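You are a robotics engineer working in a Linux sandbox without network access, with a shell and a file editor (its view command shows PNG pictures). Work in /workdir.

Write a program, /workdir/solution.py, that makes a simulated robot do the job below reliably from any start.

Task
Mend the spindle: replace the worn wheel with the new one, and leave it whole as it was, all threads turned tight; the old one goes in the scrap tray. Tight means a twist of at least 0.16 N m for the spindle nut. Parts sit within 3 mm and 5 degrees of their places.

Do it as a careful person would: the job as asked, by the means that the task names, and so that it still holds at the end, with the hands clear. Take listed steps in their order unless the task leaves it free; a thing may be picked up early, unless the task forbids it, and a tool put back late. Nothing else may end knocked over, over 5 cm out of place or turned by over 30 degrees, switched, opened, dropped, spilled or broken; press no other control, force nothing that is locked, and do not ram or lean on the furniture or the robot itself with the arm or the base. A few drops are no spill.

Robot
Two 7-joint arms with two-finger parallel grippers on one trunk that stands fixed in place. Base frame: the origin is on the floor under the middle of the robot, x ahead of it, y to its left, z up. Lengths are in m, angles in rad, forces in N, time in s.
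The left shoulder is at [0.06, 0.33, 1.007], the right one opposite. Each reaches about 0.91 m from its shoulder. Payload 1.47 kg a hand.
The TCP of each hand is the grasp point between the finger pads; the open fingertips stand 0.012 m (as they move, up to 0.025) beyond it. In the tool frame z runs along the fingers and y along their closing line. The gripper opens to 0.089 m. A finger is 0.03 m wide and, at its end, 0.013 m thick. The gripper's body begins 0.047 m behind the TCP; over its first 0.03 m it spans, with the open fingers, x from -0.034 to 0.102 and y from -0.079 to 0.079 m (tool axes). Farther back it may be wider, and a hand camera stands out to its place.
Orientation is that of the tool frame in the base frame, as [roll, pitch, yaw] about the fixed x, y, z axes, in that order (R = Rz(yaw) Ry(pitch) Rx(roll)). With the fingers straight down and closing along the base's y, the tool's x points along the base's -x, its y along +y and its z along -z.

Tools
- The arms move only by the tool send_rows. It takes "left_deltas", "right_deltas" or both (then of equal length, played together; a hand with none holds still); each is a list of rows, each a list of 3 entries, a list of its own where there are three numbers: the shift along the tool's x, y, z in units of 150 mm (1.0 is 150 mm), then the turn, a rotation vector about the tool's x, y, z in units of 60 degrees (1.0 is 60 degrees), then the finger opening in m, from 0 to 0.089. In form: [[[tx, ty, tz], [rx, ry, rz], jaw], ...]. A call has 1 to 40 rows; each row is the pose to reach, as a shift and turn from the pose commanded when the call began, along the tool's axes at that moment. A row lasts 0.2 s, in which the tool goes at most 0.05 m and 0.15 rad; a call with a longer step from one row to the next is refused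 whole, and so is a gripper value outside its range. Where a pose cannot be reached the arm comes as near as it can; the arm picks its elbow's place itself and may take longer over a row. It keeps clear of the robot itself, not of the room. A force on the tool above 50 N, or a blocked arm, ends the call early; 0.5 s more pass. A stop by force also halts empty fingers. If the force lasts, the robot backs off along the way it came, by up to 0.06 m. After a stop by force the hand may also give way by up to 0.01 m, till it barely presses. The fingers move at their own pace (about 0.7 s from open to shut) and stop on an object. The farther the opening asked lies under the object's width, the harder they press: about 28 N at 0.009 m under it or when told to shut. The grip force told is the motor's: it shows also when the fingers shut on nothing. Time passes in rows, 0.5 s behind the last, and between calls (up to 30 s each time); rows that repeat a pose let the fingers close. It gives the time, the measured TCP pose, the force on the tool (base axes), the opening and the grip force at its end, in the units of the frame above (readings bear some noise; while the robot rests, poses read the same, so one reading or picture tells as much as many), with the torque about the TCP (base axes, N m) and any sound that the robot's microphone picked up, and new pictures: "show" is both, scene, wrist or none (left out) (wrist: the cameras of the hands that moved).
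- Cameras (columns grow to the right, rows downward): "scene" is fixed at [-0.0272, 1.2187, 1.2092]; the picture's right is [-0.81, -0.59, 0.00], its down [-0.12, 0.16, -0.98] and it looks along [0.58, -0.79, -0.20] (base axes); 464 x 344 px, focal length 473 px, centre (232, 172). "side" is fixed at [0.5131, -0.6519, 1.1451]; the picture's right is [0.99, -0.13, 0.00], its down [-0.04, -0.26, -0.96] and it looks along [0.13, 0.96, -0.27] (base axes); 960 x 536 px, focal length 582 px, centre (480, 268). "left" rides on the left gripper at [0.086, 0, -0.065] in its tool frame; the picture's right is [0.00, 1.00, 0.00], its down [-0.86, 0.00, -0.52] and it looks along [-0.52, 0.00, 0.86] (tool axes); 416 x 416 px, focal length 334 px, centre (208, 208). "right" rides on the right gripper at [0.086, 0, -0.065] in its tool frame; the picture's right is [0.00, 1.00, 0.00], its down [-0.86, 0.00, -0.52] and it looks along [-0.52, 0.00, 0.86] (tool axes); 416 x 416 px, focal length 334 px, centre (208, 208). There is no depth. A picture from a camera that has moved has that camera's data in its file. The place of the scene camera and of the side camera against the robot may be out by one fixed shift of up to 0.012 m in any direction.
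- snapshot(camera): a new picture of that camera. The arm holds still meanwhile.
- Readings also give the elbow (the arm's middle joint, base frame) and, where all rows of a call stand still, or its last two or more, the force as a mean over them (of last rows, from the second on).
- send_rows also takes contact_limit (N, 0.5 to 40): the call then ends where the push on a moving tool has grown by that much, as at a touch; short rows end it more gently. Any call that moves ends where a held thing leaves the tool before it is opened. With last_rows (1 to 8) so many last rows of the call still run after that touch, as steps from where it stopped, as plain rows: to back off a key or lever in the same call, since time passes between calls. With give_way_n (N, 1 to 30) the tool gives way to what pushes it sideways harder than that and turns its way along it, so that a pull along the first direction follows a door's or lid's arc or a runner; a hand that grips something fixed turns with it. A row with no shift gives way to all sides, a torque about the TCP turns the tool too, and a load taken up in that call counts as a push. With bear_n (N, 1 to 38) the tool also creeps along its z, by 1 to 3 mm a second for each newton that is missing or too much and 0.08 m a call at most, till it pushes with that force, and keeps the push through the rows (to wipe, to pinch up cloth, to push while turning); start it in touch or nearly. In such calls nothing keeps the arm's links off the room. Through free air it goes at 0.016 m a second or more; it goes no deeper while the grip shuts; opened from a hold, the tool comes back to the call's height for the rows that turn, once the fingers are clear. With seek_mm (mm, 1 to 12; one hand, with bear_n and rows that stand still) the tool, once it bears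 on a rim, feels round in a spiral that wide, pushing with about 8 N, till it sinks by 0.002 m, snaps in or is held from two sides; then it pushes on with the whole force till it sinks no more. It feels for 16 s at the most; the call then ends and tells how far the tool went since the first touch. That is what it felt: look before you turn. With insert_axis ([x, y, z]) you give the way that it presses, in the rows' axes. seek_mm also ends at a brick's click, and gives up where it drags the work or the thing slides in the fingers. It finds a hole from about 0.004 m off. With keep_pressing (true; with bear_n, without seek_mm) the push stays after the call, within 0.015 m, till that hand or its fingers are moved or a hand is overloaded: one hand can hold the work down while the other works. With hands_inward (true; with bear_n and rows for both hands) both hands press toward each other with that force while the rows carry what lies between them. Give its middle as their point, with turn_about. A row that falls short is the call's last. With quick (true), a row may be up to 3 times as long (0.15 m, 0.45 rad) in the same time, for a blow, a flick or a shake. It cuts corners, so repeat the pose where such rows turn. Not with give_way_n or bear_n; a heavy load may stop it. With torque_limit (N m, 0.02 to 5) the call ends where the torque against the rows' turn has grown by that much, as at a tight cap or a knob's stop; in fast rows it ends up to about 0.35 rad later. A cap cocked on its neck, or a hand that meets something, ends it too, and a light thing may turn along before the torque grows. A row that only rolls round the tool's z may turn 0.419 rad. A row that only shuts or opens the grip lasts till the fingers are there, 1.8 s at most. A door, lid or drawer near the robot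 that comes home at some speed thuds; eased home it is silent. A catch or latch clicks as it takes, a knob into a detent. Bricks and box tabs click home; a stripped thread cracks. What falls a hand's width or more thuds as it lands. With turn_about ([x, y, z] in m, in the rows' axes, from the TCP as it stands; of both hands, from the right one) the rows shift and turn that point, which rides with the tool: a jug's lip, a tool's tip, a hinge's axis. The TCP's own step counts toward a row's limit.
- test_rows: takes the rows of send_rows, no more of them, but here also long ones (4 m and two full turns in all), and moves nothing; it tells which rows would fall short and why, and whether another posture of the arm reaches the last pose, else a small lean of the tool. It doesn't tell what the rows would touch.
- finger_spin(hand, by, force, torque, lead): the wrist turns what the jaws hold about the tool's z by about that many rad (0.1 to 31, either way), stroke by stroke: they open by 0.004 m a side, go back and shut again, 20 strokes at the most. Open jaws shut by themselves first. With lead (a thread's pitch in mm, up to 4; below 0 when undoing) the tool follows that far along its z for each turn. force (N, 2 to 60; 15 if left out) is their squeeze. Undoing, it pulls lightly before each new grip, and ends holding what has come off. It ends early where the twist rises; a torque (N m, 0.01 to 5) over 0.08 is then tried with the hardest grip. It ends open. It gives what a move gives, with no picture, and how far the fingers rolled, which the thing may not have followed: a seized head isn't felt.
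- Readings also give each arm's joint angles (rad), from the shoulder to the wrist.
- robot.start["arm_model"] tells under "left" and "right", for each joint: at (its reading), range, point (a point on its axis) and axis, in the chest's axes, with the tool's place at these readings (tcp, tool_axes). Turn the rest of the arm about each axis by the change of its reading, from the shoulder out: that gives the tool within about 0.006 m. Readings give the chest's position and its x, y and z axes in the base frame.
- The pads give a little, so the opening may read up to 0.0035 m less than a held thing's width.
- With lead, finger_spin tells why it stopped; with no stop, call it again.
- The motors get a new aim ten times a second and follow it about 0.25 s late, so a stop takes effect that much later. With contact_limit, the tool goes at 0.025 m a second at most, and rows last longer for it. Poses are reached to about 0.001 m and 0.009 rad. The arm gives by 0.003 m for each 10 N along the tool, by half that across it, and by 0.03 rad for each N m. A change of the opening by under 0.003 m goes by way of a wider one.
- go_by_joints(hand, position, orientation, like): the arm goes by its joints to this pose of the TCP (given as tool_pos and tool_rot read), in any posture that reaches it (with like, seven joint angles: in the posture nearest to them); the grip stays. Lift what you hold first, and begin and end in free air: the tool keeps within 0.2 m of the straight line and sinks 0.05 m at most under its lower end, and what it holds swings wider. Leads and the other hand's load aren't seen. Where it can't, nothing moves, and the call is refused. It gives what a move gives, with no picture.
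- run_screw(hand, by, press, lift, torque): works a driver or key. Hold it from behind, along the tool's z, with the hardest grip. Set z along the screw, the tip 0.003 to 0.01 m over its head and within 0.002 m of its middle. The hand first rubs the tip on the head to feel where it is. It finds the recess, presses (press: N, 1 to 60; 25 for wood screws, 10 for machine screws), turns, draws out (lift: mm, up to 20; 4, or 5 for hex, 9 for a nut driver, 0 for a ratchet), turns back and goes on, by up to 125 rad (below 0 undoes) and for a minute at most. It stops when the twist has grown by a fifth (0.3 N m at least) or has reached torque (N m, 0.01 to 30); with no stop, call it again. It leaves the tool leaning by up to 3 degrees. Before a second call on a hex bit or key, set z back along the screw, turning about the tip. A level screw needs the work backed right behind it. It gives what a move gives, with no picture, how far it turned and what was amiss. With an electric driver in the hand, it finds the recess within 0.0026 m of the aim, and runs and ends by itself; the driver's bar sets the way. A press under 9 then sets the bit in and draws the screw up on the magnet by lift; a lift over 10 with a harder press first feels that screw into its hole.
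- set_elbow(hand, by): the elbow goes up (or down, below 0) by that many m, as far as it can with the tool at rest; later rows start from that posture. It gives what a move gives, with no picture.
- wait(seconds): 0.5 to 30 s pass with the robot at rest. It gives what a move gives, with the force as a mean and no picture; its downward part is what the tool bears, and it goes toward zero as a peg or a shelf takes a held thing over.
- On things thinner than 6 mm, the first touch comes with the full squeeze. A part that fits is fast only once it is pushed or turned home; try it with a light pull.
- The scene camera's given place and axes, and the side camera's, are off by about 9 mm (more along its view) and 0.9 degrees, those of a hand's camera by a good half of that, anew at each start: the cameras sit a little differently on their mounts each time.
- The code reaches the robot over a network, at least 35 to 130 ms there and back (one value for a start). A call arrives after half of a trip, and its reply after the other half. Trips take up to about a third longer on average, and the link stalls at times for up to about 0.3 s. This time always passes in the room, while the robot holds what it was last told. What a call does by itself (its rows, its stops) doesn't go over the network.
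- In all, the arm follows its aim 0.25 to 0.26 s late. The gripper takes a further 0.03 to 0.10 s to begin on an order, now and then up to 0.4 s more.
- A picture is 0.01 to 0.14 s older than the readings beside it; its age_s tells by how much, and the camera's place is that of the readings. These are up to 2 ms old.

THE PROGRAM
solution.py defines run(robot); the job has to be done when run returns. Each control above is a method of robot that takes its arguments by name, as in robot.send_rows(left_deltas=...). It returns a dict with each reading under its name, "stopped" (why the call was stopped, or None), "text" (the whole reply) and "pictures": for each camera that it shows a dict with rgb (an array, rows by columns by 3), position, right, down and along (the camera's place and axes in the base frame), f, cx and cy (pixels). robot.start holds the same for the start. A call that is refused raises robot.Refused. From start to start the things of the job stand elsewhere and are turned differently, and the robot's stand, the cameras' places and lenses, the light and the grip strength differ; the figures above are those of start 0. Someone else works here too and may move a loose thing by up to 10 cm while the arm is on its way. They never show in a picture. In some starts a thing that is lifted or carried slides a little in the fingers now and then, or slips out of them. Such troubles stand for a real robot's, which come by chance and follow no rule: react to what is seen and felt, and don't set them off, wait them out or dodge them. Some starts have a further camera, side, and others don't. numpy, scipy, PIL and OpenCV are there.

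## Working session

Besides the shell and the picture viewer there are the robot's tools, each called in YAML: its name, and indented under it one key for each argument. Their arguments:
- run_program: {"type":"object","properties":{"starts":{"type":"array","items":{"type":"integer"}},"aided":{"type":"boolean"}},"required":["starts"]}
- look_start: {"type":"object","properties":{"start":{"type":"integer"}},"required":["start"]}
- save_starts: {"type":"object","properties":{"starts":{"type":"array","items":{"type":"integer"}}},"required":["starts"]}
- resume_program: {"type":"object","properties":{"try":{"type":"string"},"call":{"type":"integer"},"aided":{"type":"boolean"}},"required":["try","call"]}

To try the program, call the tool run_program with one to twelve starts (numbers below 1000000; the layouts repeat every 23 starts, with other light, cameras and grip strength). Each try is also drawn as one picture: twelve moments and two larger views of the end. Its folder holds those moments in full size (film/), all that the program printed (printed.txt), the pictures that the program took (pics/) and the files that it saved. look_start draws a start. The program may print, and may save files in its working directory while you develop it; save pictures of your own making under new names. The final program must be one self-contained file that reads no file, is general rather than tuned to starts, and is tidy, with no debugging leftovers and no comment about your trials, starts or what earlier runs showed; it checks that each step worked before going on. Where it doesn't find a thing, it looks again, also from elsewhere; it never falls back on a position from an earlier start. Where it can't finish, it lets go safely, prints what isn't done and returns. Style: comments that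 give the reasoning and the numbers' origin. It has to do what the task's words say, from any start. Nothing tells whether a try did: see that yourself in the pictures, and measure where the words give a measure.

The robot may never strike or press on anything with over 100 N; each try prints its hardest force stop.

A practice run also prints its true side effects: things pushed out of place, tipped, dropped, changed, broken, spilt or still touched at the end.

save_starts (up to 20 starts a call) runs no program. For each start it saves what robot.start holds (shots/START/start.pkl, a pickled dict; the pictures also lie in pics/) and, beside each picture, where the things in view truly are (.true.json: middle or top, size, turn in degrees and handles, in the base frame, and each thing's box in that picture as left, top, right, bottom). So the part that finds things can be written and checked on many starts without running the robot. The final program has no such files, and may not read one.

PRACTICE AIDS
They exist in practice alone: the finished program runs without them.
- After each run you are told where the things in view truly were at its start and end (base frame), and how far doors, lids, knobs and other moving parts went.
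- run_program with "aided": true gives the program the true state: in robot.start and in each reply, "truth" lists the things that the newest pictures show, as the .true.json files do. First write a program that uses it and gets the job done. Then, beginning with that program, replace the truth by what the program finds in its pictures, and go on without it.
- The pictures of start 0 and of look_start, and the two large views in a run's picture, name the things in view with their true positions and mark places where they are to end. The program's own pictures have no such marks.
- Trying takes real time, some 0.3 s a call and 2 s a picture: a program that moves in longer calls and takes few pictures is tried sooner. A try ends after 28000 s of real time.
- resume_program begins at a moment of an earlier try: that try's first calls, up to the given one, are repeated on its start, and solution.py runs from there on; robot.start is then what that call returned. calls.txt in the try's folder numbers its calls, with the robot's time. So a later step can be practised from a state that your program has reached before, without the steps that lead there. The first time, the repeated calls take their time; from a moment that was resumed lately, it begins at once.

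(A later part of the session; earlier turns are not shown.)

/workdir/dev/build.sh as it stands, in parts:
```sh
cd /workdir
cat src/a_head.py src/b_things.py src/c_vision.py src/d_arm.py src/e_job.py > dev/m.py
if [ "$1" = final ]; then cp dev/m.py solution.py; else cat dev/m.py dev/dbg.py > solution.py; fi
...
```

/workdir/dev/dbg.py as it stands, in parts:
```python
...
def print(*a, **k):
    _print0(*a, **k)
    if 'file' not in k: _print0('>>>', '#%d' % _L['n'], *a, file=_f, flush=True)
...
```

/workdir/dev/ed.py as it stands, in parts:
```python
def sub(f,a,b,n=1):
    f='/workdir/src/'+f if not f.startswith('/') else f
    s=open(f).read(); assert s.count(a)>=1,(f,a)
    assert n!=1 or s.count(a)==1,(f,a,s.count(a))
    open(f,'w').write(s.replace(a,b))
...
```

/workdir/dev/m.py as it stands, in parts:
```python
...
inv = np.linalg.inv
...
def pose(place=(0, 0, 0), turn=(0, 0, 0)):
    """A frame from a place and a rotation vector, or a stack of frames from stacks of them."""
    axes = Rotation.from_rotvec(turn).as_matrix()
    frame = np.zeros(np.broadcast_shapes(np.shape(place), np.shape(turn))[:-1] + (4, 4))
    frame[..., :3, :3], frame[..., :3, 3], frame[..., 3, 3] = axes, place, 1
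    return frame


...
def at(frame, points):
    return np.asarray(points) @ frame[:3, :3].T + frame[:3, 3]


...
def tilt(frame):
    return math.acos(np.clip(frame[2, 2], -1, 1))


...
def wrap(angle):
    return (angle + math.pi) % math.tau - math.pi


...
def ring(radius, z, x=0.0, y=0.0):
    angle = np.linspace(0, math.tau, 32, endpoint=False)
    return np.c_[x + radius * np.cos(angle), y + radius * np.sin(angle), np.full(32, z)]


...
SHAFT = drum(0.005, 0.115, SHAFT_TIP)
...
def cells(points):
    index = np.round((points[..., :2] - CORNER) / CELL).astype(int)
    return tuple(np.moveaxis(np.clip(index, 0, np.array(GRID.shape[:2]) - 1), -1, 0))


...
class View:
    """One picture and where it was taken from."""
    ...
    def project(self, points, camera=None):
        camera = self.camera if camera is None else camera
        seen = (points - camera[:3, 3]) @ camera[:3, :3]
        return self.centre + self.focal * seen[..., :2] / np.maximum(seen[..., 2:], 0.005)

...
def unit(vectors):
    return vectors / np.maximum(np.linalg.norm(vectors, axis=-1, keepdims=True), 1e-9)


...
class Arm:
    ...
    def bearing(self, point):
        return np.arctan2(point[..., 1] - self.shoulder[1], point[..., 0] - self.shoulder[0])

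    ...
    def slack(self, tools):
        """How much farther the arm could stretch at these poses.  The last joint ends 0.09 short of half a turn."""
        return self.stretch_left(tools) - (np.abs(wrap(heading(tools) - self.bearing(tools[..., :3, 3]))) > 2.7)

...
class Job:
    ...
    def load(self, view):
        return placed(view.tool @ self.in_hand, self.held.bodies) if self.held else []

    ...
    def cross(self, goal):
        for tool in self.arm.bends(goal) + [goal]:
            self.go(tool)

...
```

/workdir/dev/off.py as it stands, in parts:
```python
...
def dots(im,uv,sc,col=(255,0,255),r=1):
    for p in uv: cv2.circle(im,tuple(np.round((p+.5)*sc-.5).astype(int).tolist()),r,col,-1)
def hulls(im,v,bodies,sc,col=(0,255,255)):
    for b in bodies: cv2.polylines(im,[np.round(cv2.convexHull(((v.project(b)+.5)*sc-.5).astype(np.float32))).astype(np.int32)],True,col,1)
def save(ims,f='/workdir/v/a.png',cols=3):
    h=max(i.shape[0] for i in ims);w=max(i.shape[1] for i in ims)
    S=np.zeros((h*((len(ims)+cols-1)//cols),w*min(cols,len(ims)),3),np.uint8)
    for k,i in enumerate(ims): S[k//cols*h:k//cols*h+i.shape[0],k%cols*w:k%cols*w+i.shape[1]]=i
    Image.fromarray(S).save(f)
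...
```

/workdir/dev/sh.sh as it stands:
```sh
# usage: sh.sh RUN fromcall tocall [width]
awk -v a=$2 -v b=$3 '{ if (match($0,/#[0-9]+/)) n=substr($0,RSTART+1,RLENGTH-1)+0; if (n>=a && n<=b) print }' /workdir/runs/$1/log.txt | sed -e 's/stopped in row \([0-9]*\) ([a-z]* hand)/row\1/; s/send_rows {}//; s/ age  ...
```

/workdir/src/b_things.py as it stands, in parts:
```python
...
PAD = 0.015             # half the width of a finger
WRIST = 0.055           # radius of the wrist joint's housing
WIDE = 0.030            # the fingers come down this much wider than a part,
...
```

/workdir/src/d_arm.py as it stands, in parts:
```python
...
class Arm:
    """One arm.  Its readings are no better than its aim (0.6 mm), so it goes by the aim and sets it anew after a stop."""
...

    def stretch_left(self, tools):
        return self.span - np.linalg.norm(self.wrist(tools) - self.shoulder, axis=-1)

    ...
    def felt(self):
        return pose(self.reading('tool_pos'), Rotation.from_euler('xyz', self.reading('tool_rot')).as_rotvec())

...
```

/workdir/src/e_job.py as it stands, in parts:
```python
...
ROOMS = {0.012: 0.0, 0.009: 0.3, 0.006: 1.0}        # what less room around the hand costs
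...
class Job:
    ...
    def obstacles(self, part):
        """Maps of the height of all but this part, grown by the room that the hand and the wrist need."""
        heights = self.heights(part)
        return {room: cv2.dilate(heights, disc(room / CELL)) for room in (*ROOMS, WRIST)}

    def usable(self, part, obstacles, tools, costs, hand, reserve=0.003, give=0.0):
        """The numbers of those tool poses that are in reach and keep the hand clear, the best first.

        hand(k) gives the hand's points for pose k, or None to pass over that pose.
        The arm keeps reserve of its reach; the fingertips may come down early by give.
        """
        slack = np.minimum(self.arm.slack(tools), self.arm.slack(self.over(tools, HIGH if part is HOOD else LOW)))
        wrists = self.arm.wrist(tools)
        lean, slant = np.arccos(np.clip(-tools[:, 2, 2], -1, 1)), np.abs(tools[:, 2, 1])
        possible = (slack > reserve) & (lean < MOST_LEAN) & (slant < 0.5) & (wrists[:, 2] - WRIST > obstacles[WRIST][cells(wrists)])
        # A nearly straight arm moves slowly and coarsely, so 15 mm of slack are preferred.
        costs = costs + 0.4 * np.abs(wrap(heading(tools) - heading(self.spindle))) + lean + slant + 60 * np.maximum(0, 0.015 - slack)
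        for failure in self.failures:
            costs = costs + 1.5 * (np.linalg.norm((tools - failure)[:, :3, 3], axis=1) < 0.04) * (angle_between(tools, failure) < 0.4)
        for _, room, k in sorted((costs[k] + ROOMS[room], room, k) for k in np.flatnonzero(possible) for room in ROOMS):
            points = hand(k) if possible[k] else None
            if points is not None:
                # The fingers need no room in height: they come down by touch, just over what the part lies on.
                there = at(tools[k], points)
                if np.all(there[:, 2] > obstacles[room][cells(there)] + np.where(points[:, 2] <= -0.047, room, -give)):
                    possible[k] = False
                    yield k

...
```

```bash
cd /workdir && python3 - <<'E'
import pickle,numpy as np
np.set_printoptions(precision=3,suppress=True)
am=pickle.load(open('/workdir/dev/arm_model0.pkl','rb'))
for h in am:
    print(h)
    for k,v in am[h].items(): print(' ',k,v)
D=pickle.load(open('runs/026_start13/data.pkl','rb'))
for c in D['calls']:
    if c[0] in (195,196,197,198,199): print(c[0],c[1],{k:v for k,v in c[3].items() if k.startswith('right')})
E
ls runs/026_start13/film; bash dev/sh.sh 026_start13 280 420 150 | grep -v "hardest press of base, trunk or arm so far: .. N'\]$" | head -50; for r in 021 023; do grep -A8 "bring \['new wheel" runs/${r}_start13/log.txt | cut -c1-160; done
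```

```text
left
  at [1.67237, -0.86324, -0.78941, 1.63991, -0.66637, 2.08183, -2.41606]
  range [[-3.05433, 3.05433], [-2.02458, 2.05949], [-3.05433, 3.05433], [-0.05236, 3.15905], [-3.05433, 3.05433], [-1.65806, 3.10669], [-3.05433, 3.05433]]
  point [[0.06, 0.33, 0.0], [0.06, 0.33, 0.0], [0.0826, 0.5515, 0.1904], [0.1172, 0.5238, 0.2185], [0.3504, 0.3814, 0.4392], [0.3504, 0.3814, 0.4392], [0.4072, 0.331, 0.3422]]
  axis [[0.0, 0.0, -1.0], [0.9949, -0.1013, 0.0], [-0.077, -0.756, -0.65], [0.7474, 0.3877, -0.5395], [-0.653, 0.5782, -0.4891], [0.6631, 0.7485, -0.0005], [0.0004, 0.0003, 1.0]]
  slides [False, False, False, False, False, False, False]
  tcp [0.4071, 0.3309, 0.1924]
  tool_axes [[-1.0, -0.0005, 0.0004], [-0.0005, 1.0, -0.0003], [-0.0004, -0.0003, -1.0]]
right
  at [0.51033, -0.0096, 0.23021, 1.39626, 0.0014, 1.75371, -2.40157]
  range [[-3.05433, 3.05433], [-2.02458, 2.05949], [-3.05433, 3.05433], [-0.05236, 3.15905], [-3.05433, 3.05433], [-1.65806, 3.10669], [-3.05433, 3.05433]]
  point [[0.06, -0.33, 0.0], [0.06, -0.33, 0.0], [0.0576, -0.3314, 0.293], [0.0963, -0.2959, 0.2935], [0.3342, -0.0781, 0.4322], [0.3342, -0.0781, 0.4322], [0.3904, -0.0268, 0.3353]]
  axis [[0.0, 0.0, 1.0], [-0.4884, 0.8726, 0.0], [-0.0083, -0.0047, 1.0], [-0.6746, 0.7382, -0.0022], [0.7255, 0.6636, 0.1827], [-0.6748, 0.738, -0.0008], [0.0011, -0.0001, -1.0]]
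  slides [False, False, False, False, False, False, False]
  tcp [0.3906, -0.0268, 0.1855]
  tool_axes [[-1.0, -0.0007, -0.0011], [-0.0007, 1.0, -0.0001], [0.0011, -0.0001, -1.0]]
195 wait {'right_tool_pos': [0.8985, -0.2396, 0.8443], 'right_tool_rot': [3.137, -0.787, -0.277], 'right_force': [-0.1, 0.4, -0.3], 'right_mean force': [-0.09, -0.06, 0.16], 'right_moment': [-0.01, -0.01, 0.0], 'right_width': 0.0886, 'right_grip_force': 0.0, 'right_joint angles': [0.264, 1.168, -0.251, 0.913, -0.361, 0.394, 0.812], 'right_elbow': [0.3448, -0.2665, 1.0739]}
196 snapshot {}
197 send_rows {'right_tool_pos': [0.8976, -0.2385, 0.7892], 'right_tool_rot': [3.138, -0.789, -0.276], 'right_force': [0.0, 0.7, 1.5], 'right_moment': [0.02, 0.03, -0.02], 'right_width': 0.0886, 'right_grip_force': 0.1, 'right_joint angles': [0.265, 1.293, -0.283, 0.846, -0.36, 0.342, 0.86], 'right_elbow': [0.3509, -0.2701, 1.0383], "right joints allow a turn about the tool's z of": [2.618, -4.189]}
198 send_rows {'right_tool_pos': [0.9032, -0.2343, 0.7828], 'right_tool_rot': [-3.133, -0.813, -0.279], 'right_force': [0.5, 0.5, -0.3], 'right_moment': [0.01, -0.03, -0.01], 'right_width': 0.0886, 'right_grip_force': 0.1, 'right_joint angles': [0.262, 1.356, -0.297, 0.766, -0.354, 0.337, 0.874], 'right_elbow': [0.3501, -0.2664, 1.0235], "right joints allow a turn about the tool's z of": [2.618, -4.189]}
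199 send_rows {'right_tool_pos': [0.8979, -0.2373, 0.9498], 'right_tool_rot': [-3.14, -0.782, -0.276], 'right_force': [-0.2, -0.5, -0.9], 'right_moment': [0.0, 0.0, 0.02], 'right_width': 0.0886, 'right_grip_force': 0.0, 'right_joint angles': [0.253, 1.025, -0.201, 0.873, -0.312, 0.565, 0.693], 'right_elbow': [0.329, -0.2705, 1.1147], "right joints allow a turn about the tool's z of": [2.618, -4.014]}
00_0s.png
01_24s.png
02_45s.png
03_69s.png
04_95s.png
05_281s.png
06_332s.png
07_419s.png
08_518s.png
09_638s.png
10_791s.png
11_975s.png
#281 take_up ['new wheel', 'spindle']
 grip None
 #284 spot new wheel True [0.81] err [-0.1 0.6 -1.1] true [0.882, -0.285, 0.748] tilt 0/0.2
#284 draw_out ['new wheel']
 #286 [0.9037, -0.2289, 0.7821] 0.0886 [0.4, 0.1, -0.1] ['the right forearm leant on something, up to 52 N', 'hardest press of base, trunk or arm so f
 #287 send_rows {'bear_n': 4} [0.8814, -0.1773, 0.7757] 0.0886 [0.9, -0.4, 4.0] ['the right forearm leant on something, up to 11 N', 'hardest press of
 #288 [0.8812, -0.1766, 0.8229] 0.0886 [-0.6, 0.6, 0.5] ['hardest press of base, trunk or arm so far: 50 N', 'stops so far: 1']
 #289 wait {} [0.8817, -0.1769, 0.8228] 0.0886 [0.0, 0.1, 0.0] ['hardest press of base, trunk or arm so far: 50 N', 'stops so far: 1']
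 #290 spot new wheel True [0.81] err [-0.1 -1. -0.8] true [0.863, -0.237, 0.748] tilt 0/0.0
#290 take_up ['new wheel', 'spindle']
 grip ('yaw 4 lean 55', 'w', 0.058, 'cost 1.0')
 #291 [0.8835, -0.1791, 0.9469] 0.0886 [-0.1, 0.1, 0.4] ['hardest press of base, trunk or arm so far: 50 N', 'stops so far: 1']
 #292 [0.8578, -0.2342, 0.9454] 0.0886 [-0.4, -0.7, -0.7] ['hardest press of base, trunk or arm so far: 50 N', 'stops so far: 1']
 #293 go_by_joints {} [0.8575, -0.2335, 0.9489] 0.0886 [0.1, 0.1, -0.2] ['hardest press of base, trunk or arm so far: 50 N', 'stops so far: 1']
 #294 [0.8556, -0.2301, 0.8391] 0.0886 [1.0, -0.7, 0.5] ['hardest press of base, trunk or arm so far: 50 N', 'stops so far: 1']
 #295 wait {} [0.8574, -0.2313, 0.8363] 0.0886 [0.2, 0.6, -0.3] ['hardest press of base, trunk or arm so far: 50 N', 'stops so far: 1']
 #296 spot new wheel True [0.88] err [ 1.7 -0.7 -1. ] true [0.863, -0.237, 0.748] tilt 0/0.2
 #297 [0.8603, -0.2328, 0.7902] 0.0886 [0.0, -0.7, -0.5] ['hardest press of base, trunk or arm so far: 50 N', 'stops so far: 1']
 #298 [0.8603, -0.2322, 0.7652] 0.0886 [-0.4, 0.0, -0.8] ['hardest press of base, trunk or arm so far: 50 N', 'stops so far: 1']
 #299 [0.8602, -0.2322, 0.7652] 0.0574 [0.1, -0.4, -0.3] ['hardest press of base, trunk or arm so far: 50 N', 'stops so far: 1']
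 #300 [0.8585, -0.2338, 0.8147] 0.0574 [0.7, -0.1, -0.9] ['hardest press of base, trunk or arm so far: 50 N', 'stops so far: 1']
#300 put_on_shaft []
 #301 [0.86, -0.2327, 0.9476] 0.0574 [0.2, 0.7, -1.2] ['hardest press of base, trunk or arm so far: 50 N', 'stops so far: 1']
 #302 [0.7048, -0.2791, 0.9492] 0.0574 [-0.1, 0.1, -0.7] ['hardest press of base, trunk or arm so far: 50 N', 'stops so far: 1']
 #303 go_by_joints {} [0.7056, -0.2809, 0.9496] 0.0574 [-0.2, 0.2, -0.2] ['hardest press of base, trunk or arm so far: 50 N', 'stops so far: 1']
 #304 [0.7056, -0.2816, 0.9406] 0.0574 [0.0, -0.7, -0.6] ['hardest press of base, trunk or arm so far: 50 N', 'stops so far: 1']
 #305 wait {} [0.7051, -0.2814, 0.9416] 0.0574 [-0.5, -0.5, -0.3] ['hardest press of base, trunk or arm so far: 50 N', 'stops so far: 1']
 #306 hold new wheel True [0.9, 0.9, 0.89] [-17.6 -0.2 20.5] rot [ -0.6 -55.8 0.9] err [ 0.5 -0.9 -1.2] true [0.71, -0.285, 0.924] tilt 0/0.9
 #307 [0.7044, -0.2827, 0.9243] 0.0574 [-0.7, 0.1, -1.2] ['hardest press of base, trunk or arm so far: 50 N', 'stops so far: 1']
 #308 [0.7068, -0.2816, 0.88] 0.0574 [0.4, 0.4, 0.5] ['hardest press of base, trunk or arm so far: 50 N', 'stops so far: 1', 'row10: touch']
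 gap -0.1
 gap -0.1
 gap -0.1
 #309 [0.7068, -0.2816, 0.88] 0.0697 [0.6, 0.7, -0.1] ['hardest press of base, trunk or arm so far: 50 N', 'stops so far: 1']
 #310 [0.7049, -0.281, 0.9405] 0.0697 [0.5, 0.2, -0.8] ['hardest press of base, trunk or arm so far: 50 N', 'stops so far: 1']
 #311 [0.7066, -0.2806, 0.9502] 0.0697 [-0.4, -0.2, 0.6] ['hardest press of base, trunk or arm so far: 50 N', 'stops so far: 1']
 #312 [0.7111, -0.2859, 0.9499] 0.0697 [0.1, -0.6, 1.0] ['hardest press of base, trunk or arm so far: 50 N', 'stops so far: 1']
 #313 go_by_joints {} [0.7109, -0.2864, 0.9494] 0.0697 [-1.0, 0.9, -0.6] ['hardest press of base, trunk or arm so far: 50 N', 'stops so far: 1']
 #314 wait {} [0.7109, -0.2862, 0.9496] 0.0697 [-0.3, 0.1, -0.6] ['hardest press of base, trunk or arm so far: 50 N', 'stops so far: 1']
 #315 on_spindle new wheel True [0.83, 0.82] off seat [-0.1 -0. -0.5] err [ 0. -0.2 -1.6] true [0.711, -0.286, 0.863] tilt 0/0.4
#315 bring ['flange', 'spindle']
#315 take_up ['flange', 'spindle']
 grip ('yaw 1 lean 1', 'w', 0.038, 'cost 0.0')
 #316 [0.5555, -0.3267, 0.9476] 0.068 [0.1, -0.3, 0.9] ['hardest press of base, trunk or arm so far: 50 N', 'stops so far: 1']
 #317 go_by_joints {} [0.5549, -0.325, 0.9494] 0.068 [-0.3, 0.3, 0.3] ['hardest press of base, trunk or arm so far: 50 N', 'stops so far: 1']
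 #318 [0.5555, -0.3248, 0.8356] 0.068 [0.0, 1.2, -0.8] ['hardest press of base, trunk or arm so far: 50 N', 'stops so far: 1']
 #319 wait {} [0.555, -0.3248, 0.8351] 0.068 [-0.4, 0.3, -0.6] ['hardest press of base, trunk or arm so far: 50 N', 'stops so far: 1']
 #320 spot flange True [0.93] err [-0.3 0.3 -0.6] true [0.553, -0.324, 0.745] tilt 0/0.5
 #321 [0.5545, -0.3234, 0.7896] 0.068 [0.2, 0.1, 0.1] ['hardest press of base, trunk or arm so far: 50 N', 'stops so far: 1']
 #322 [0.554, -0.3226, 0.7647] 0.068 [-0.2, 0.4, 0.2] ['hardest press of base, trunk or arm so far: 50 N', 'stops so far: 1']
#145 bring ['new wheel', 'spindle']
#145 take_up ['new wheel']
  #151 spot new wheel True [0.82] err [-0.7 -0.3 -1.4] true [0.882, -0.285, 0.748] tilt 0/0.1 age 0
#151 draw_out ['new wheel']
   #153 send_rows {} [0.8992, -0.239, 0.7756] 0.0888 [1.1, 0.5, 1.1] ['stopped in row 5 (right hand): touch']
  grip yaw 4 lean 45 [-16.  -0.  23.]
  #161 spot new wheel True [0.87] err [ 0.2 -0.5 -1.7] true [0.86, -0.232, 0.748] tilt 0/0.5 age 0
#165 put_on_shaft []
  #171 hold new wheel True [0.84, 0.85, 0.84] [-16.4   0.1  23.5] rot [  0.3 -42.2   0.1] err [ 0.5  0.1 -1.9] true [0.711, -0.286, 0.924] tilt 0/2.8 age 0
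#145 bring ['new wheel', 'spindle']
#145 take_up ['new wheel', 'spindle']
  grip None
  #151 spot new wheel True [0.81] err [-0.6  1.1 -0.4] true [0.882, -0.285, 0.748] tilt 0/0.3 age 0
#151 draw_out ['new wheel']
   #153 send_rows {} [0.895, -0.2367, 0.773] 0.0886 [-0.6, 0.1, 0.5] ['stopped in row 6 (right hand): touch']
  #157 spot new wheel True [0.82] err [-0.4  0.2 -0.2] true [0.86, -0.231, 0.748] tilt 0/0.2 age 0
#157 take_up ['new wheel', 'spindle']
  grip ('yaw 4 lean 45', 'w', 0.058, 'cost 0.8')
```

look_start:
  start: 13

```text
clock: 0.0
left_tool_pos: [0.3914, -0.0255, 1.0905]
left_tool_rot: [-3.141, 0.0, 3.141]
left_force: [0.4, 0.9, -0.3]
left_moment: [-0.01, 0.01, 0.0]
left_width: 0.0891
left_grip_force: 0.0
left_joint angles: [0.538, 0.026, 0.288, 1.656, -0.007, 1.459, -2.314]
left_elbow: [0.1017, 0.2885, 1.3007]
right_tool_pos: [0.3645, -0.4611, 1.1268]
right_tool_rot: [-3.141, 0.001, 3.14]
right_force: [-0.4, -0.4, -0.2]
right_moment: [0.01, 0.0, 0.0]
right_width: 0.0886
right_grip_force: 0.0
right_joint angles: [-1.065, -0.548, 0.452, 2.025, 0.229, 1.62, 2.48]
right_elbow: [0.0248, -0.2206, 1.2785]
chest position: [-0.0, -0.0, 1.0066]
chest axes: [[1.0, 0.0004, 0.0], [-0.0004, 1.0, 0.0], [0.0, 0.0, 1.0]]
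pictures: runs/027_start13/pics/000_scene.png, runs/027_start13/pics/000_right.png, runs/027_start13/pics/000_left.png, runs/027_start13/pics/000_side.png
```

View /workdir/runs/027_start13/pics/000_side.png

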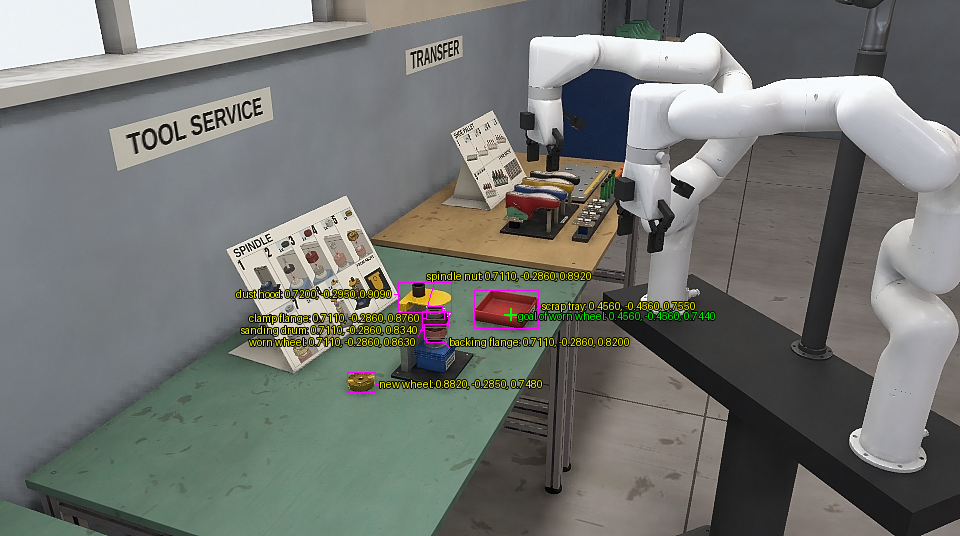

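View /workdir/runs/026_start13/film/07_419s.png

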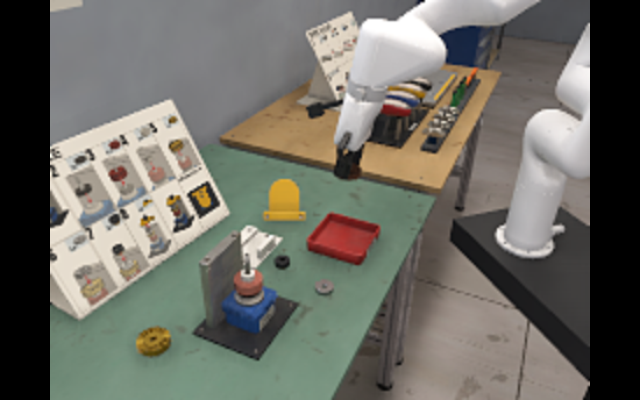

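```bash
cd /workdir/dev && cat > fk.py <<'E'
from off import *
AM=pickle.load(open('/workdir/dev/arm_model0.pkl','rb'))
def fk(hand,q,chest=np.array([0,0,1.0067])):
    M=AM[hand]; T=np.eye(4); P=[];A=[]
    for k in range(7):
        p=np.array(M['point'][k]);a=np.array(M['axis'][k])
        P.append(at(T,p)+chest);A.append(T[:3,:3]@a)
        T=T@pose(p,a*(q[k]-M['at'][k]))@pose(-p)
    return np.array(P),np.array(A),at(T,M['tcp'])+chest
E
cat > /tmp/a.py <<'E'
from fk import *
for r in ('026_start13','023_start13','021_start13'):
    D=pickle.load(open('/workdir/runs/%s/data.pkl'%r,'rb')); S=D['spindle']
    top=np.vstack([at(S,SHAFT),at(S,np.array([[x,y,0.151] for x in (0.045,0.061) for y in np.linspace(-.05,.05,21)]))])
    rows=[]
    for c in D['calls']:
        q=c[3].get('right_joint angles')
        if q is None: continue
        P,A,t=fk('right',q)
        w=P[5]; e=P[3]; ax=A[4]*np.sign(A[4]@(e-w))
        d=top-w; s=np.clip(d@ax,0,0.3); dist=np.linalg.norm(d-s[:,None]*ax,axis=1); k=dist.argmin()
        loc=np.array([ax,A[5],np.cross(ax,A[5])])@d[k]
        if dist.min()<0.08: rows.append((c[0],c[1][:4],np.array(c[3]['right_tool_pos']),(t-c[3]['right_tool_pos'])*1000,np.degrees(c[3]['right_tool_rot'][1:]),'w',w*1000,'d %.0f'%(dist.min()*1000),loc*1000,at(inv(S),top[k])*1000,np.array(q)[[2,4,5]]))
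    print(r)
    for x in rows[:3]+rows[-9:]: print(*x)
E
PYTHONPATH=. python3 /tmp/a.py
```

```text
Traceback (most recent call last):
  File "/tmp/a.py", line 1, in <module>
    from fk import *
  File "/workdir/dev/fk.py", line 1, in <module>
    from off import *
  File "/workdir/dev/off.py", line 2, in <module>
    from m import *
  File "/workdir/dev/m.py", line 20, in <module>
    import cv2
ModuleNotFoundError: No module named 'cv2'
```

```bash
cd /workdir/dev && echo $PYTHONPATH; cp /tmp/a.py tmp_a.py; python3 tmp_a.py
```

```text
026_start13
197 send [ 0.9  -0.24  0.79] [ 0.75 -0.34 -0.86] [-45.21 -15.81] w [ 680.76 -236.09  927.3 ] d 63 [-39.99 -26.72  40.79] [ -4.9    0.98 155.  ] [-0.28 -0.36  0.34]
198 send [ 0.9  -0.23  0.78] [ 1.32  0.19 -2.57] [-46.58 -15.99] w [ 683.91 -233.65  914.39] d 58 [-31.02 -33.7   35.33] [ -4.62   1.91 155.  ] [-0.3  -0.35  0.34]
205 send [ 0.9  -0.24  0.79] [-0.19  0.09 -1.71] [-45.03 -15.99] w [ 680.44 -234.77  925.83] d 63 [-39.6  -29.25  39.97] [ -4.9    0.98 155.  ] [-0.29 -0.33  0.34]
254 send [ 0.9  -0.23  0.78] [ 0.25 -2.14 -2.58] [-46.52 -16.04] w [ 681.38 -230.19  912.75] d 61 [-33.61 -39.68  32.5 ] [ -4.62   1.91 155.  ] [-0.37 -0.23  0.32]
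261 send [ 0.9  -0.24  0.79] [ 0.29 -0.66 -0.96] [-44.92 -15.87] w [ 677.42 -233.28  924.69] d 65 [-43.08 -33.31  36.14] [ -4.9    0.98 155.  ] [-0.36 -0.22  0.32]
262 send [ 0.9  -0.23  0.78] [ 0.94 -0.48 -3.  ] [-46.47 -15.93] w [ 681.79 -230.46  912.23] d 61 [-33.04 -39.82  31.84] [ -4.62   1.91 155.  ] [-0.37 -0.21  0.32]
269 send [ 0.9  -0.24  0.79] [-0.33 -0.9  -1.61] [-44.86 -15.87] w [ 679.04 -232.4   925.81] d 66 [-41.96 -33.21  38.28] [ -4.9    0.98 155.  ] [-0.36 -0.2   0.33]
270 send [ 0.9  -0.23  0.78] [ 1.46  0.48 -1.5 ] [-46.64 -16.04] w [ 682.34 -229.12  913.57] d 62 [-33.12 -40.12  33.82] [ -4.62   1.91 155.  ] [-0.38 -0.2   0.32]
277 send [ 0.9  -0.24  0.79] [-0.11 -0.24 -1.54] [-45.03 -15.87] w [ 679.1  -230.81  924.27] d 66 [-41.11 -35.28  38.14] [ -4.9    0.98 155.  ] [-0.37 -0.19  0.33]
278 send [ 0.9  -0.23  0.78] [ 1.16 -1.58 -2.93] [-46.58 -16.1 ] w [ 681.24 -229.68  912.36] d 62 [-33.81 -40.68  31.74] [ -4.62   1.91 155.  ] [-0.38 -0.19  0.32]
285 send [ 0.9  -0.24  0.79] [-0.44  0.51 -0.23] [-44.92 -15.93] w [ 677.01 -230.33  925.13] d 68 [-43.8  -35.83  37.64] [ -4.9    0.98 155.  ] [-0.38 -0.19  0.32]
286 send [ 0.9  -0.23  0.78] [ 0.14 -1.28  0.54] [-46.52 -15.87] w [ 680.88 -227.06  912.81] d 64 [-34.26 -42.8   33.42] [ -4.62   1.91 155.  ] [-0.39 -0.18  0.31]
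023_start13
021_start13
```

```bash
cd /workdir/dev && cat > tmp_a.py <<'E'
from fk import *
for r,a,b in (('026_start13',287,310),('023_start13',151,175),('021_start13',151,175)):
    D=pickle.load(open('/workdir/runs/%s/data.pkl'%r,'rb')); S=D['spindle']
    top=np.vstack([at(S,SHAFT),at(S,np.array([[x,y,0.151] for x in (0.045,0.061) for y in np.linspace(-.05,.05,21)]))])
    print(r)
    for c in D['calls']:
        q=c[3].get('right_joint angles')
        if q is None or not a<=c[0]<=b or c[3]['right_tool_pos'][2]>0.79: continue
        P,A,t=fk('right',q)
        w=P[5]; e=P[3]; ax=A[4]*np.sign(A[4]@(e-w))
        d=top-w; s=np.clip(d@ax,0,0.3); dist=np.linalg.norm(d-s[:,None]*ax,axis=1); k=dist.argmin()
        loc=np.array([ax,A[5],np.cross(ax,A[5])])@d[k]
        print(c[0],c[1][:4],np.array(c[3]['right_tool_pos']),np.degrees(c[3]['right_tool_rot'][1:]),'w',w*1000,'d %.0f'%(dist.min()*1000),loc*1000,at(inv(S),top[k])*1000,np.array(q)[[2,4,5]])
E
python3 tmp_a.py; grep -c "leant" /workdir/runs/02[2-6]*/log.txt | grep -v ":0"; grep -l "leant" /workdir/runs/*/calls.txt /workdir/runs/*/log.txt 2>/dev/null
```

```text
026_start13
287 send [ 0.88 -0.18  0.78] [-46.52 -15.7 ] w [ 662.14 -180.92  910.75] d 112 [-48.15 -81.42  60.54] [ -4.62   1.91 155.  ] [-0.47 -0.19  0.29]
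298 send [ 0.86 -0.23  0.77] [-54.95 -40.91] w [ 660.39 -159.29  910.78] d 133 [-48.03 -49.26 113.44] [ -4.62   1.91 155.  ] [-0.55 -0.6   0.63]
299 send [ 0.86 -0.23  0.77] [-54.83 -41.37] w [ 660.18 -160.56  910.65] d 132 [-48.56 -49.26 111.91] [ -4.62   1.91 155.  ] [-0.55 -0.6   0.62]
023_start13
153 send [ 0.9  -0.24  0.77] [-39.94 -11.8 ] w [ 681.21 -203.48  913.1 ] d 85 [-40.77 -72.96  13.54] [ -4.62   1.91 155.  ] [2.19 0.93 0.54]
154 send [ 0.87 -0.18  0.77] [-40.22 -11.57] w [ 658.38 -152.37  913.46] d 140 [ -65.86 -122.58   13.43] [ -4.62   1.91 155.  ] [2.16 0.94 0.51]
165 send [ 0.86 -0.23  0.77] [-45.03 -40.11] w [ 658.52 -141.62  910.5 ] d 149 [ -67.14 -108.96   77.06] [ -4.62   1.91 155.  ] [1.85 0.8  0.74]
166 send [ 0.86 -0.23  0.77] [-45.03 -39.99] w [ 658.75 -141.66  910.1 ] d 149 [ -66.62 -108.86   77.34] [ -4.62   1.91 155.  ] [1.85 0.79 0.74]
021_start13
152 send [ 0.9  -0.24  0.79] [-45.03 -17.19] w [ 676.28 -190.38  911.08] d 98 [-47.98 -81.85  25.09] [ -4.62   1.91 155.  ] [1.5 1.6 0.7]
153 send [ 0.9  -0.24  0.78] [-45.03 -17.02] w [ 675.99 -191.19  896.73] d 96 [-45.61 -83.79  11.68] [ -4.62   1.91 155.  ] [1.5  1.59 0.69]
154 send [ 0.88 -0.18  0.77] [-45.21 -16.67] w [ 652.16 -137.66  895.23] d 155 [ -72.37 -134.87   21.79] [ -4.62   1.91 155.  ] [1.51 1.57 0.7 ]
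162 send [ 0.86 -0.23  0.79] [-44.75 -40.97] w [ 661.27 -134.06  927.86] d 158 [ -58.9  -106.17  101.78] [ -4.62   1.91 155.  ] [1.4  1.28 0.95]
163 send [ 0.86 -0.23  0.77] [-44.75 -40.97] w [ 661.39 -136.66  906.28] d 153 [ -56.38 -115.12   83.25] [ -4.62   1.91 155.  ] [1.41 1.28 0.93]
164 send [ 0.86 -0.23  0.77] [-44.75 -40.97] w [ 661.45 -135.75  907.72] d 154 [ -56.09 -115.06   85.26] [ -4.62   1.91 155.  ] [1.4  1.28 0.93]
/workdir/runs/026_start13/log.txt:24
/workdir/runs/026_start13/log.txt
```

```bash
cd /workdir/dev && cat > tmp_b.py <<'E'
from fk import *
# overlay the wrist model on the side picture of start 13
s=pickle.load(open('/workdir/shots/13/start.pkl','rb'))
ims=[]
for st,cam in ((13,'side'),(5,'side'),(0,'side'),(3,'scene')):
    s=pickle.load(open('/workdir/shots/%d/start.pkl'%st,'rb'))
    if cam not in s['pictures']: continue
    v=View(s['pictures'][cam]); v.call=st
    for h in ('left','right'):
        P,A,t=fk(h,s[h+'_joint angles'])
        sc=3; im=img(v,sc)
        w=P[5]; e=P[3]; ax=A[4]*np.sign(A[4]@(e-w)); n=np.cross(ax,A[5])
        F=np.eye(4); F[:3,:3]=np.array([ax,-n,A[5]]).T; F[:3,3]=w
        for z,col in ((-0.07,(255,0,0)),(0,(255,255,0)),(0.07,(0,0,255))): hulls(im,v,[at(F,ring(0.047,z))],sc,col)
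        dots(im,v.project(np.array([w,w+0.1*ax,w+.2*ax,w+.3*ax,e,t,P[6]])),sc,r=3)
        c=(v.project(w+0.1*ax)*sc).astype(int); x=np.clip(c[0]-300,0,im.shape[1]-600); y=np.clip(c[1]-150,0,im.shape[0]-420)
        ims.append(im[y:y+420,x:x+600])
save(ims[:6],cols=2)
E
python3 tmp_b.py
```

```text
(no output)
```

View /workdir/v/a.png

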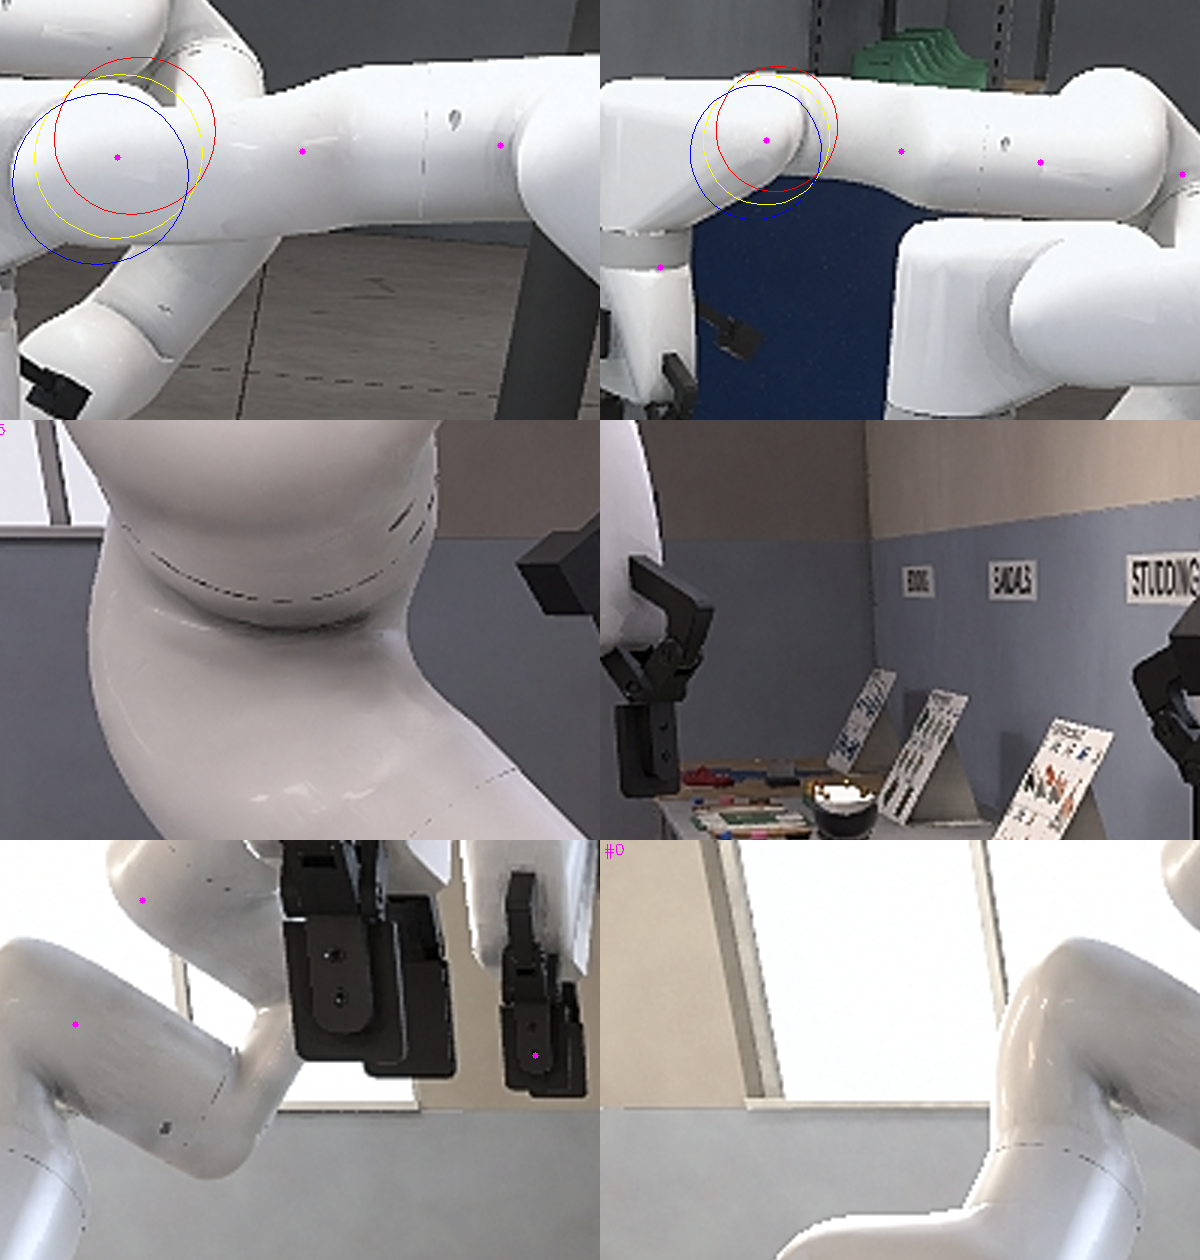

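```bash
cd /workdir/dev && python3 - <<'E'
from ed import *
sub('d_arm.py','''    def stretch_left(self, tools):''','''    def forearm(self, tools):
        """Middles of balls that fill the wrist joint's housing, 0.15 m long, and the forearm, which at its lowest points at the shoulder."""
        wrist = self.wrist(tools)
        back = unit(self.shoulder - wrist)
        across = unit(np.cross(back, tools[..., :3, 2]))
        return np.array([wrist + along * back + aside * across for along in np.arange(0, 0.3, 0.07) for aside in (-0.04, 0.04)])

    def stretch_left(self, tools):''')
sub('b_things.py',"WRIST = 0.055           # radius of the wrist joint's housing","FOREARM = 0.055         # radius of the forearm and the wrist joint's housing, with 8 mm to spare")
sub('e_job.py',"(*ROOMS, WRIST)","(*ROOMS, FOREARM)")
sub('e_job.py',"that the hand and the wrist need","that the hand and the forearm need")
sub('e_job.py',"        wrists = self.arm.wrist(tools)\n","        balls = self.arm.forearm(tools)\n")
sub('e_job.py',"(slant < 0.5) & (wrists[:, 2] - WRIST > obstacles[WRIST][cells(wrists)])\n","(slant < 0.5)\n        possible &= np.all(balls[..., 2] - FOREARM > obstacles[FOREARM][cells(balls)], 0)\n")
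E
bash build.sh
cat > tmp_a.py <<'E'
from fk import *
out=[]
for r in sorted(glob.glob('/workdir/runs/02[456]_start*')):
    D=pickle.load(open(r+'/data.pkl','rb')); s=int(r.split('start')[-1])%23; h='right' if s in (5,13) else 'left'
    class R: Refused=Exception
    R.start=pickle.load(open('/workdir/shots/%d/start.pkl'%s,'rb')); R.start['arm_model']=AM
    a=Arm(R,h)
    for c in D['calls']:
        q=c[3].get(h+'_joint angles')
        if q is None or c[3][h+'_tool_pos'][2]>0.92: continue
        a.reply=c[3]; T=a.felt(); lean=180-math.degrees(tilt(T))
        P,A,t=fk(h,q); w=P[5]; ax=A[4]*np.sign(A[4]@(P[3]-w)); wm=a.wrist(T); back=unit(a.shoulder-wm)
        out.append((lean,*((w-wm)*1000),math.degrees(math.asin(ax[2])-math.asin(back[2])),math.degrees(wrap(math.atan2(ax[1],ax[0])-math.atan2(back[1],back[0]))),q[2],w[2],s))
out=np.array(out)
for lo,hi in ((0,10),(10,30),(30,50),(50,70)):
    o=out[(out[:,0]>=lo)&(out[:,0]<hi)]
    print(lo,hi,len(o)); print(np.percentile(o[:,1:8],[0,5,50,95,100],axis=0))
E
python3 tmp_a.py
```

```text
1728 solution.py
0 10 1865
[[ -2.68 -13.59  -2.6   27.56 -15.67  -0.78   0.99]
 [ -1.09  -2.02  -1.48  31.24  -2.24  -0.07   1.01]
 [  0.13   0.18  -0.27  40.36  -0.01  -0.     1.08]
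 [  1.64   4.62   0.85  53.56   1.48   0.07   1.16]
 [  4.71  21.42   1.79  64.04  10.03   0.53   1.17]]
10 30 674
[[ -7.77 -43.84  -2.93  27.15 -15.52  -0.41   0.96]
 [ -4.84 -14.68  -1.05  29.07  -8.63  -0.26   1.  ]
 [ -0.55   6.86   1.49  47.93   3.89  -0.12   1.04]
 [  6.68  22.41   6.54  56.82  10.06   0.19   1.13]
 [ 14.87  32.41  18.08  67.    29.32   0.53   1.14]]
30 50 123
[[ -2.06 -42.6   -3.04  20.67 -48.56  -1.2    0.87]
 [ -1.05 -28.85  -1.17  21.09 -22.92  -0.45   0.91]
 [  3.45  -7.42   5.3   26.68  -9.25  -0.3    0.98]
 [ 43.31  23.36  24.52  52.06  19.16   0.51   1.07]
 [ 75.93  24.12  61.92  58.42  48.65   0.54   1.1 ]]
50 70 39
[[-39.88 -46.55 -61.82   8.68 -70.93  -1.28   0.79]
 [-27.06 -32.48 -50.42  13.46 -68.71  -1.27   0.8 ]
 [ -3.14  -7.34  -3.11  46.62  43.21  -0.54   0.92]
 [ 50.91  44.9   60.18  63.13 103.01   0.45   1.01]
 [ 52.55  46.42  63.1   64.74 140.33   0.47   1.04]]
```

```bash
cd /workdir/dev && cat > tmp_a.py <<'E'
from fk import *
def wrist_top(a,T):
    axis=T[:3,2]; p=T[:3,3]-a.wrist_back*axis; w=a.wrist(T)
    for _ in range(6):
        d=np.linalg.norm(a.shoulder-w); back=(a.shoulder-w)/d; up=unit(np.array([0,0,1.])-back*back[2])
        b=math.acos(np.clip((0.3512**2+d*d-0.2977**2)/(2*0.3512*d),-1,1))-0.222
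        f=back*math.cos(b)+up*math.sin(b)
        w=p+a.wrist_aside*unit(f-axis*(f@axis))
    return w
for r in sorted(glob.glob('/workdir/runs/02[456]_start*')):
    D=pickle.load(open(r+'/data.pkl','rb')); s=int(r.split('start')[-1])%23; h='right' if s in (5,13) else 'left'
    class R: Refused=Exception
    R.start=pickle.load(open('/workdir/shots/%d/start.pkl'%s,'rb')); R.start['arm_model']=AM
    a=Arm(R,h); last=-10
    for c in D['calls']:
        q=c[3].get(h+'_joint angles')
        if q is None or c[3][h+'_tool_pos'][2]>0.9: continue
        a.reply=c[3]; T=a.felt(); lean=180-math.degrees(tilt(T))
        if lean<28 or 'touch' not in str(c[2])+'touch'*('contact_limit' in c[2]): continue
        if c[0]-last<4 or (s==13 and 200<c[0]<280): continue
        last=c[0]
        P,A,t=fk(h,q); w=P[5]
        print(r[-11:],c[0],'lean %.0f'%lean,'dir %.0f'%math.degrees(wrap(math.atan2(T[1,2],T[0,2])-a.bearing(T[:3,3]))),'slack %.0f'%(a.slack(T)*1000),'w',(w*1000).astype(int),'err',((w-a.wrist(T))*1000).astype(int),'top',((w-wrist_top(a,T))*1000).astype(int),np.array(q)[[2,4,5]])
E
python3 tmp_a.py
```

```text
024_start12 236 lean 50 dir 13 slack 282 w [386 225 875] err [ -4 -10  -5] top [-25 -35 -29] [-0.54  0.12 -0.68]
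024_start12 250 lean 32 dir 56 slack 165 w [547 307 982] err [ 8 23 14] top [4 8 5] [-0.4  -0.56  0.47]
024_start12 295 lean 50 dir 19 slack 203 w [496 407 915] err [10 31 29] top [-1  1  0] [-0.98 -0.48 -0.45]
024_start12 309 lean 31 dir 56 slack 166 w [549 308 981] err [10 23 14] top [6 9 5] [-0.38 -0.58  0.48]
024_start43 232 lean 50 dir -8 slack 259 w [422 381 871] err [-1  6 -3] top [-6 21 -9] [ 0.35 -0.05 -0.67]
024_start43 246 lean 31 dir 56 slack 163 w [548 266 992] err [11 23 14] top [ 7 10  5] [-0.35 -0.59  0.52]
024_start51 148 lean 40 dir -4 slack 15 w [ 651 -124  907] err [0 0 0] top [0 0 0] [-0.08 -0.01  0.3 ]
/024_start8 231 lean 31 dir -129 slack 47 w [ 629  519 1008] err [-2  1  0] top [-3  4 -1] [ 0.52 -0.05  1.4 ]
/024_start8 263 lean 29 dir -129 slack 54 w [ 626  512 1012] err [0 2 0] top [-1  5 -1] [ 0.52 -0.06  1.36]
026_start13 198 lean 47 dir -22 slack 14 w [ 683 -233  914] err [  5 -10   4] top [  5 -11   5] [-0.3  -0.35  0.34]
026_start13 286 lean 47 dir -21 slack 13 w [ 680 -227  912] err [ 1 -6  3] top [ 2 -8  4] [-0.39 -0.18  0.31]
026_start13 298 lean 55 dir -48 slack 20 w [ 660 -159  910] err [ 7 -8 15] top [ 7 -8 15] [-0.55 -0.6   0.63]
026_start13 308 lean 56 dir -48 slack 186 w [ 520 -202 1039] err [ 20 -17  39] top [10 -4 14] [-0.88 -0.92  0.42]
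026_start13 393 lean 34 dir 102 slack 115 w [ 456 -691 1019] err [13 10  8] top [6 4 3] [0.3  0.39 1.1 ]
026_start13 406 lean 65 dir 4 slack 291 w [ 309 -510  813] err [-39 -46 -30] top [ -59   20 -137] [ 0.05 -0.13 -1.2 ]
/026_start3 154 lean 29 dir 9 slack 309 w [399 292 957] err [10 24  5] top [ 7 12  3] [-0.41 -0.41 -0.19]
/026_start3 271 lean 50 dir 31 slack 249 w [458 168 961] err [50  3 59] top [19 -8 20] [-1.27 -0.99 -0.41]
/026_start3 284 lean 30 dir -46 slack 186 w [525 423 982] err [ 21 -28  19] top [ 14 -14  10] [0.26 0.76 0.38]
/026_start3 310 lean 68 dir -5 slack 236 w [418 360 794] err [-24  45 -61] top [ -52  -15 -133] [ 0.43 -0.14 -1.11]
/026_start5 161 lean 45 dir -18 slack 16 w [ 646 -116  904] err [  6 -12   6] top [  6 -12   6] [-0.23 -0.39  0.27]
/026_start5 171 lean 44 dir -49 slack 165 w [ 533 -215 1061] err [ 10 -20  20] top [ 4 -5  6] [-0.68 -0.64  0.5 ]
/026_start6 437 lean 30 dir 2 slack 160 w [ 543  439 1001] err [ 1 30  3] top [ 1 28  3] [ 0.22 -0.54  0.21]
/026_start6 457 lean 35 dir -25 slack 144 w [539 500 999] err [ 11 -18   9] top [ 6 -7  4] [0.33 0.44 0.21]
/026_start7 279 lean 37 dir -10 slack 230 w [513 463 997] err [ 75 -37  50] top [ 67 -23  46] [ 0.33  1.54 -0.1 ]
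```

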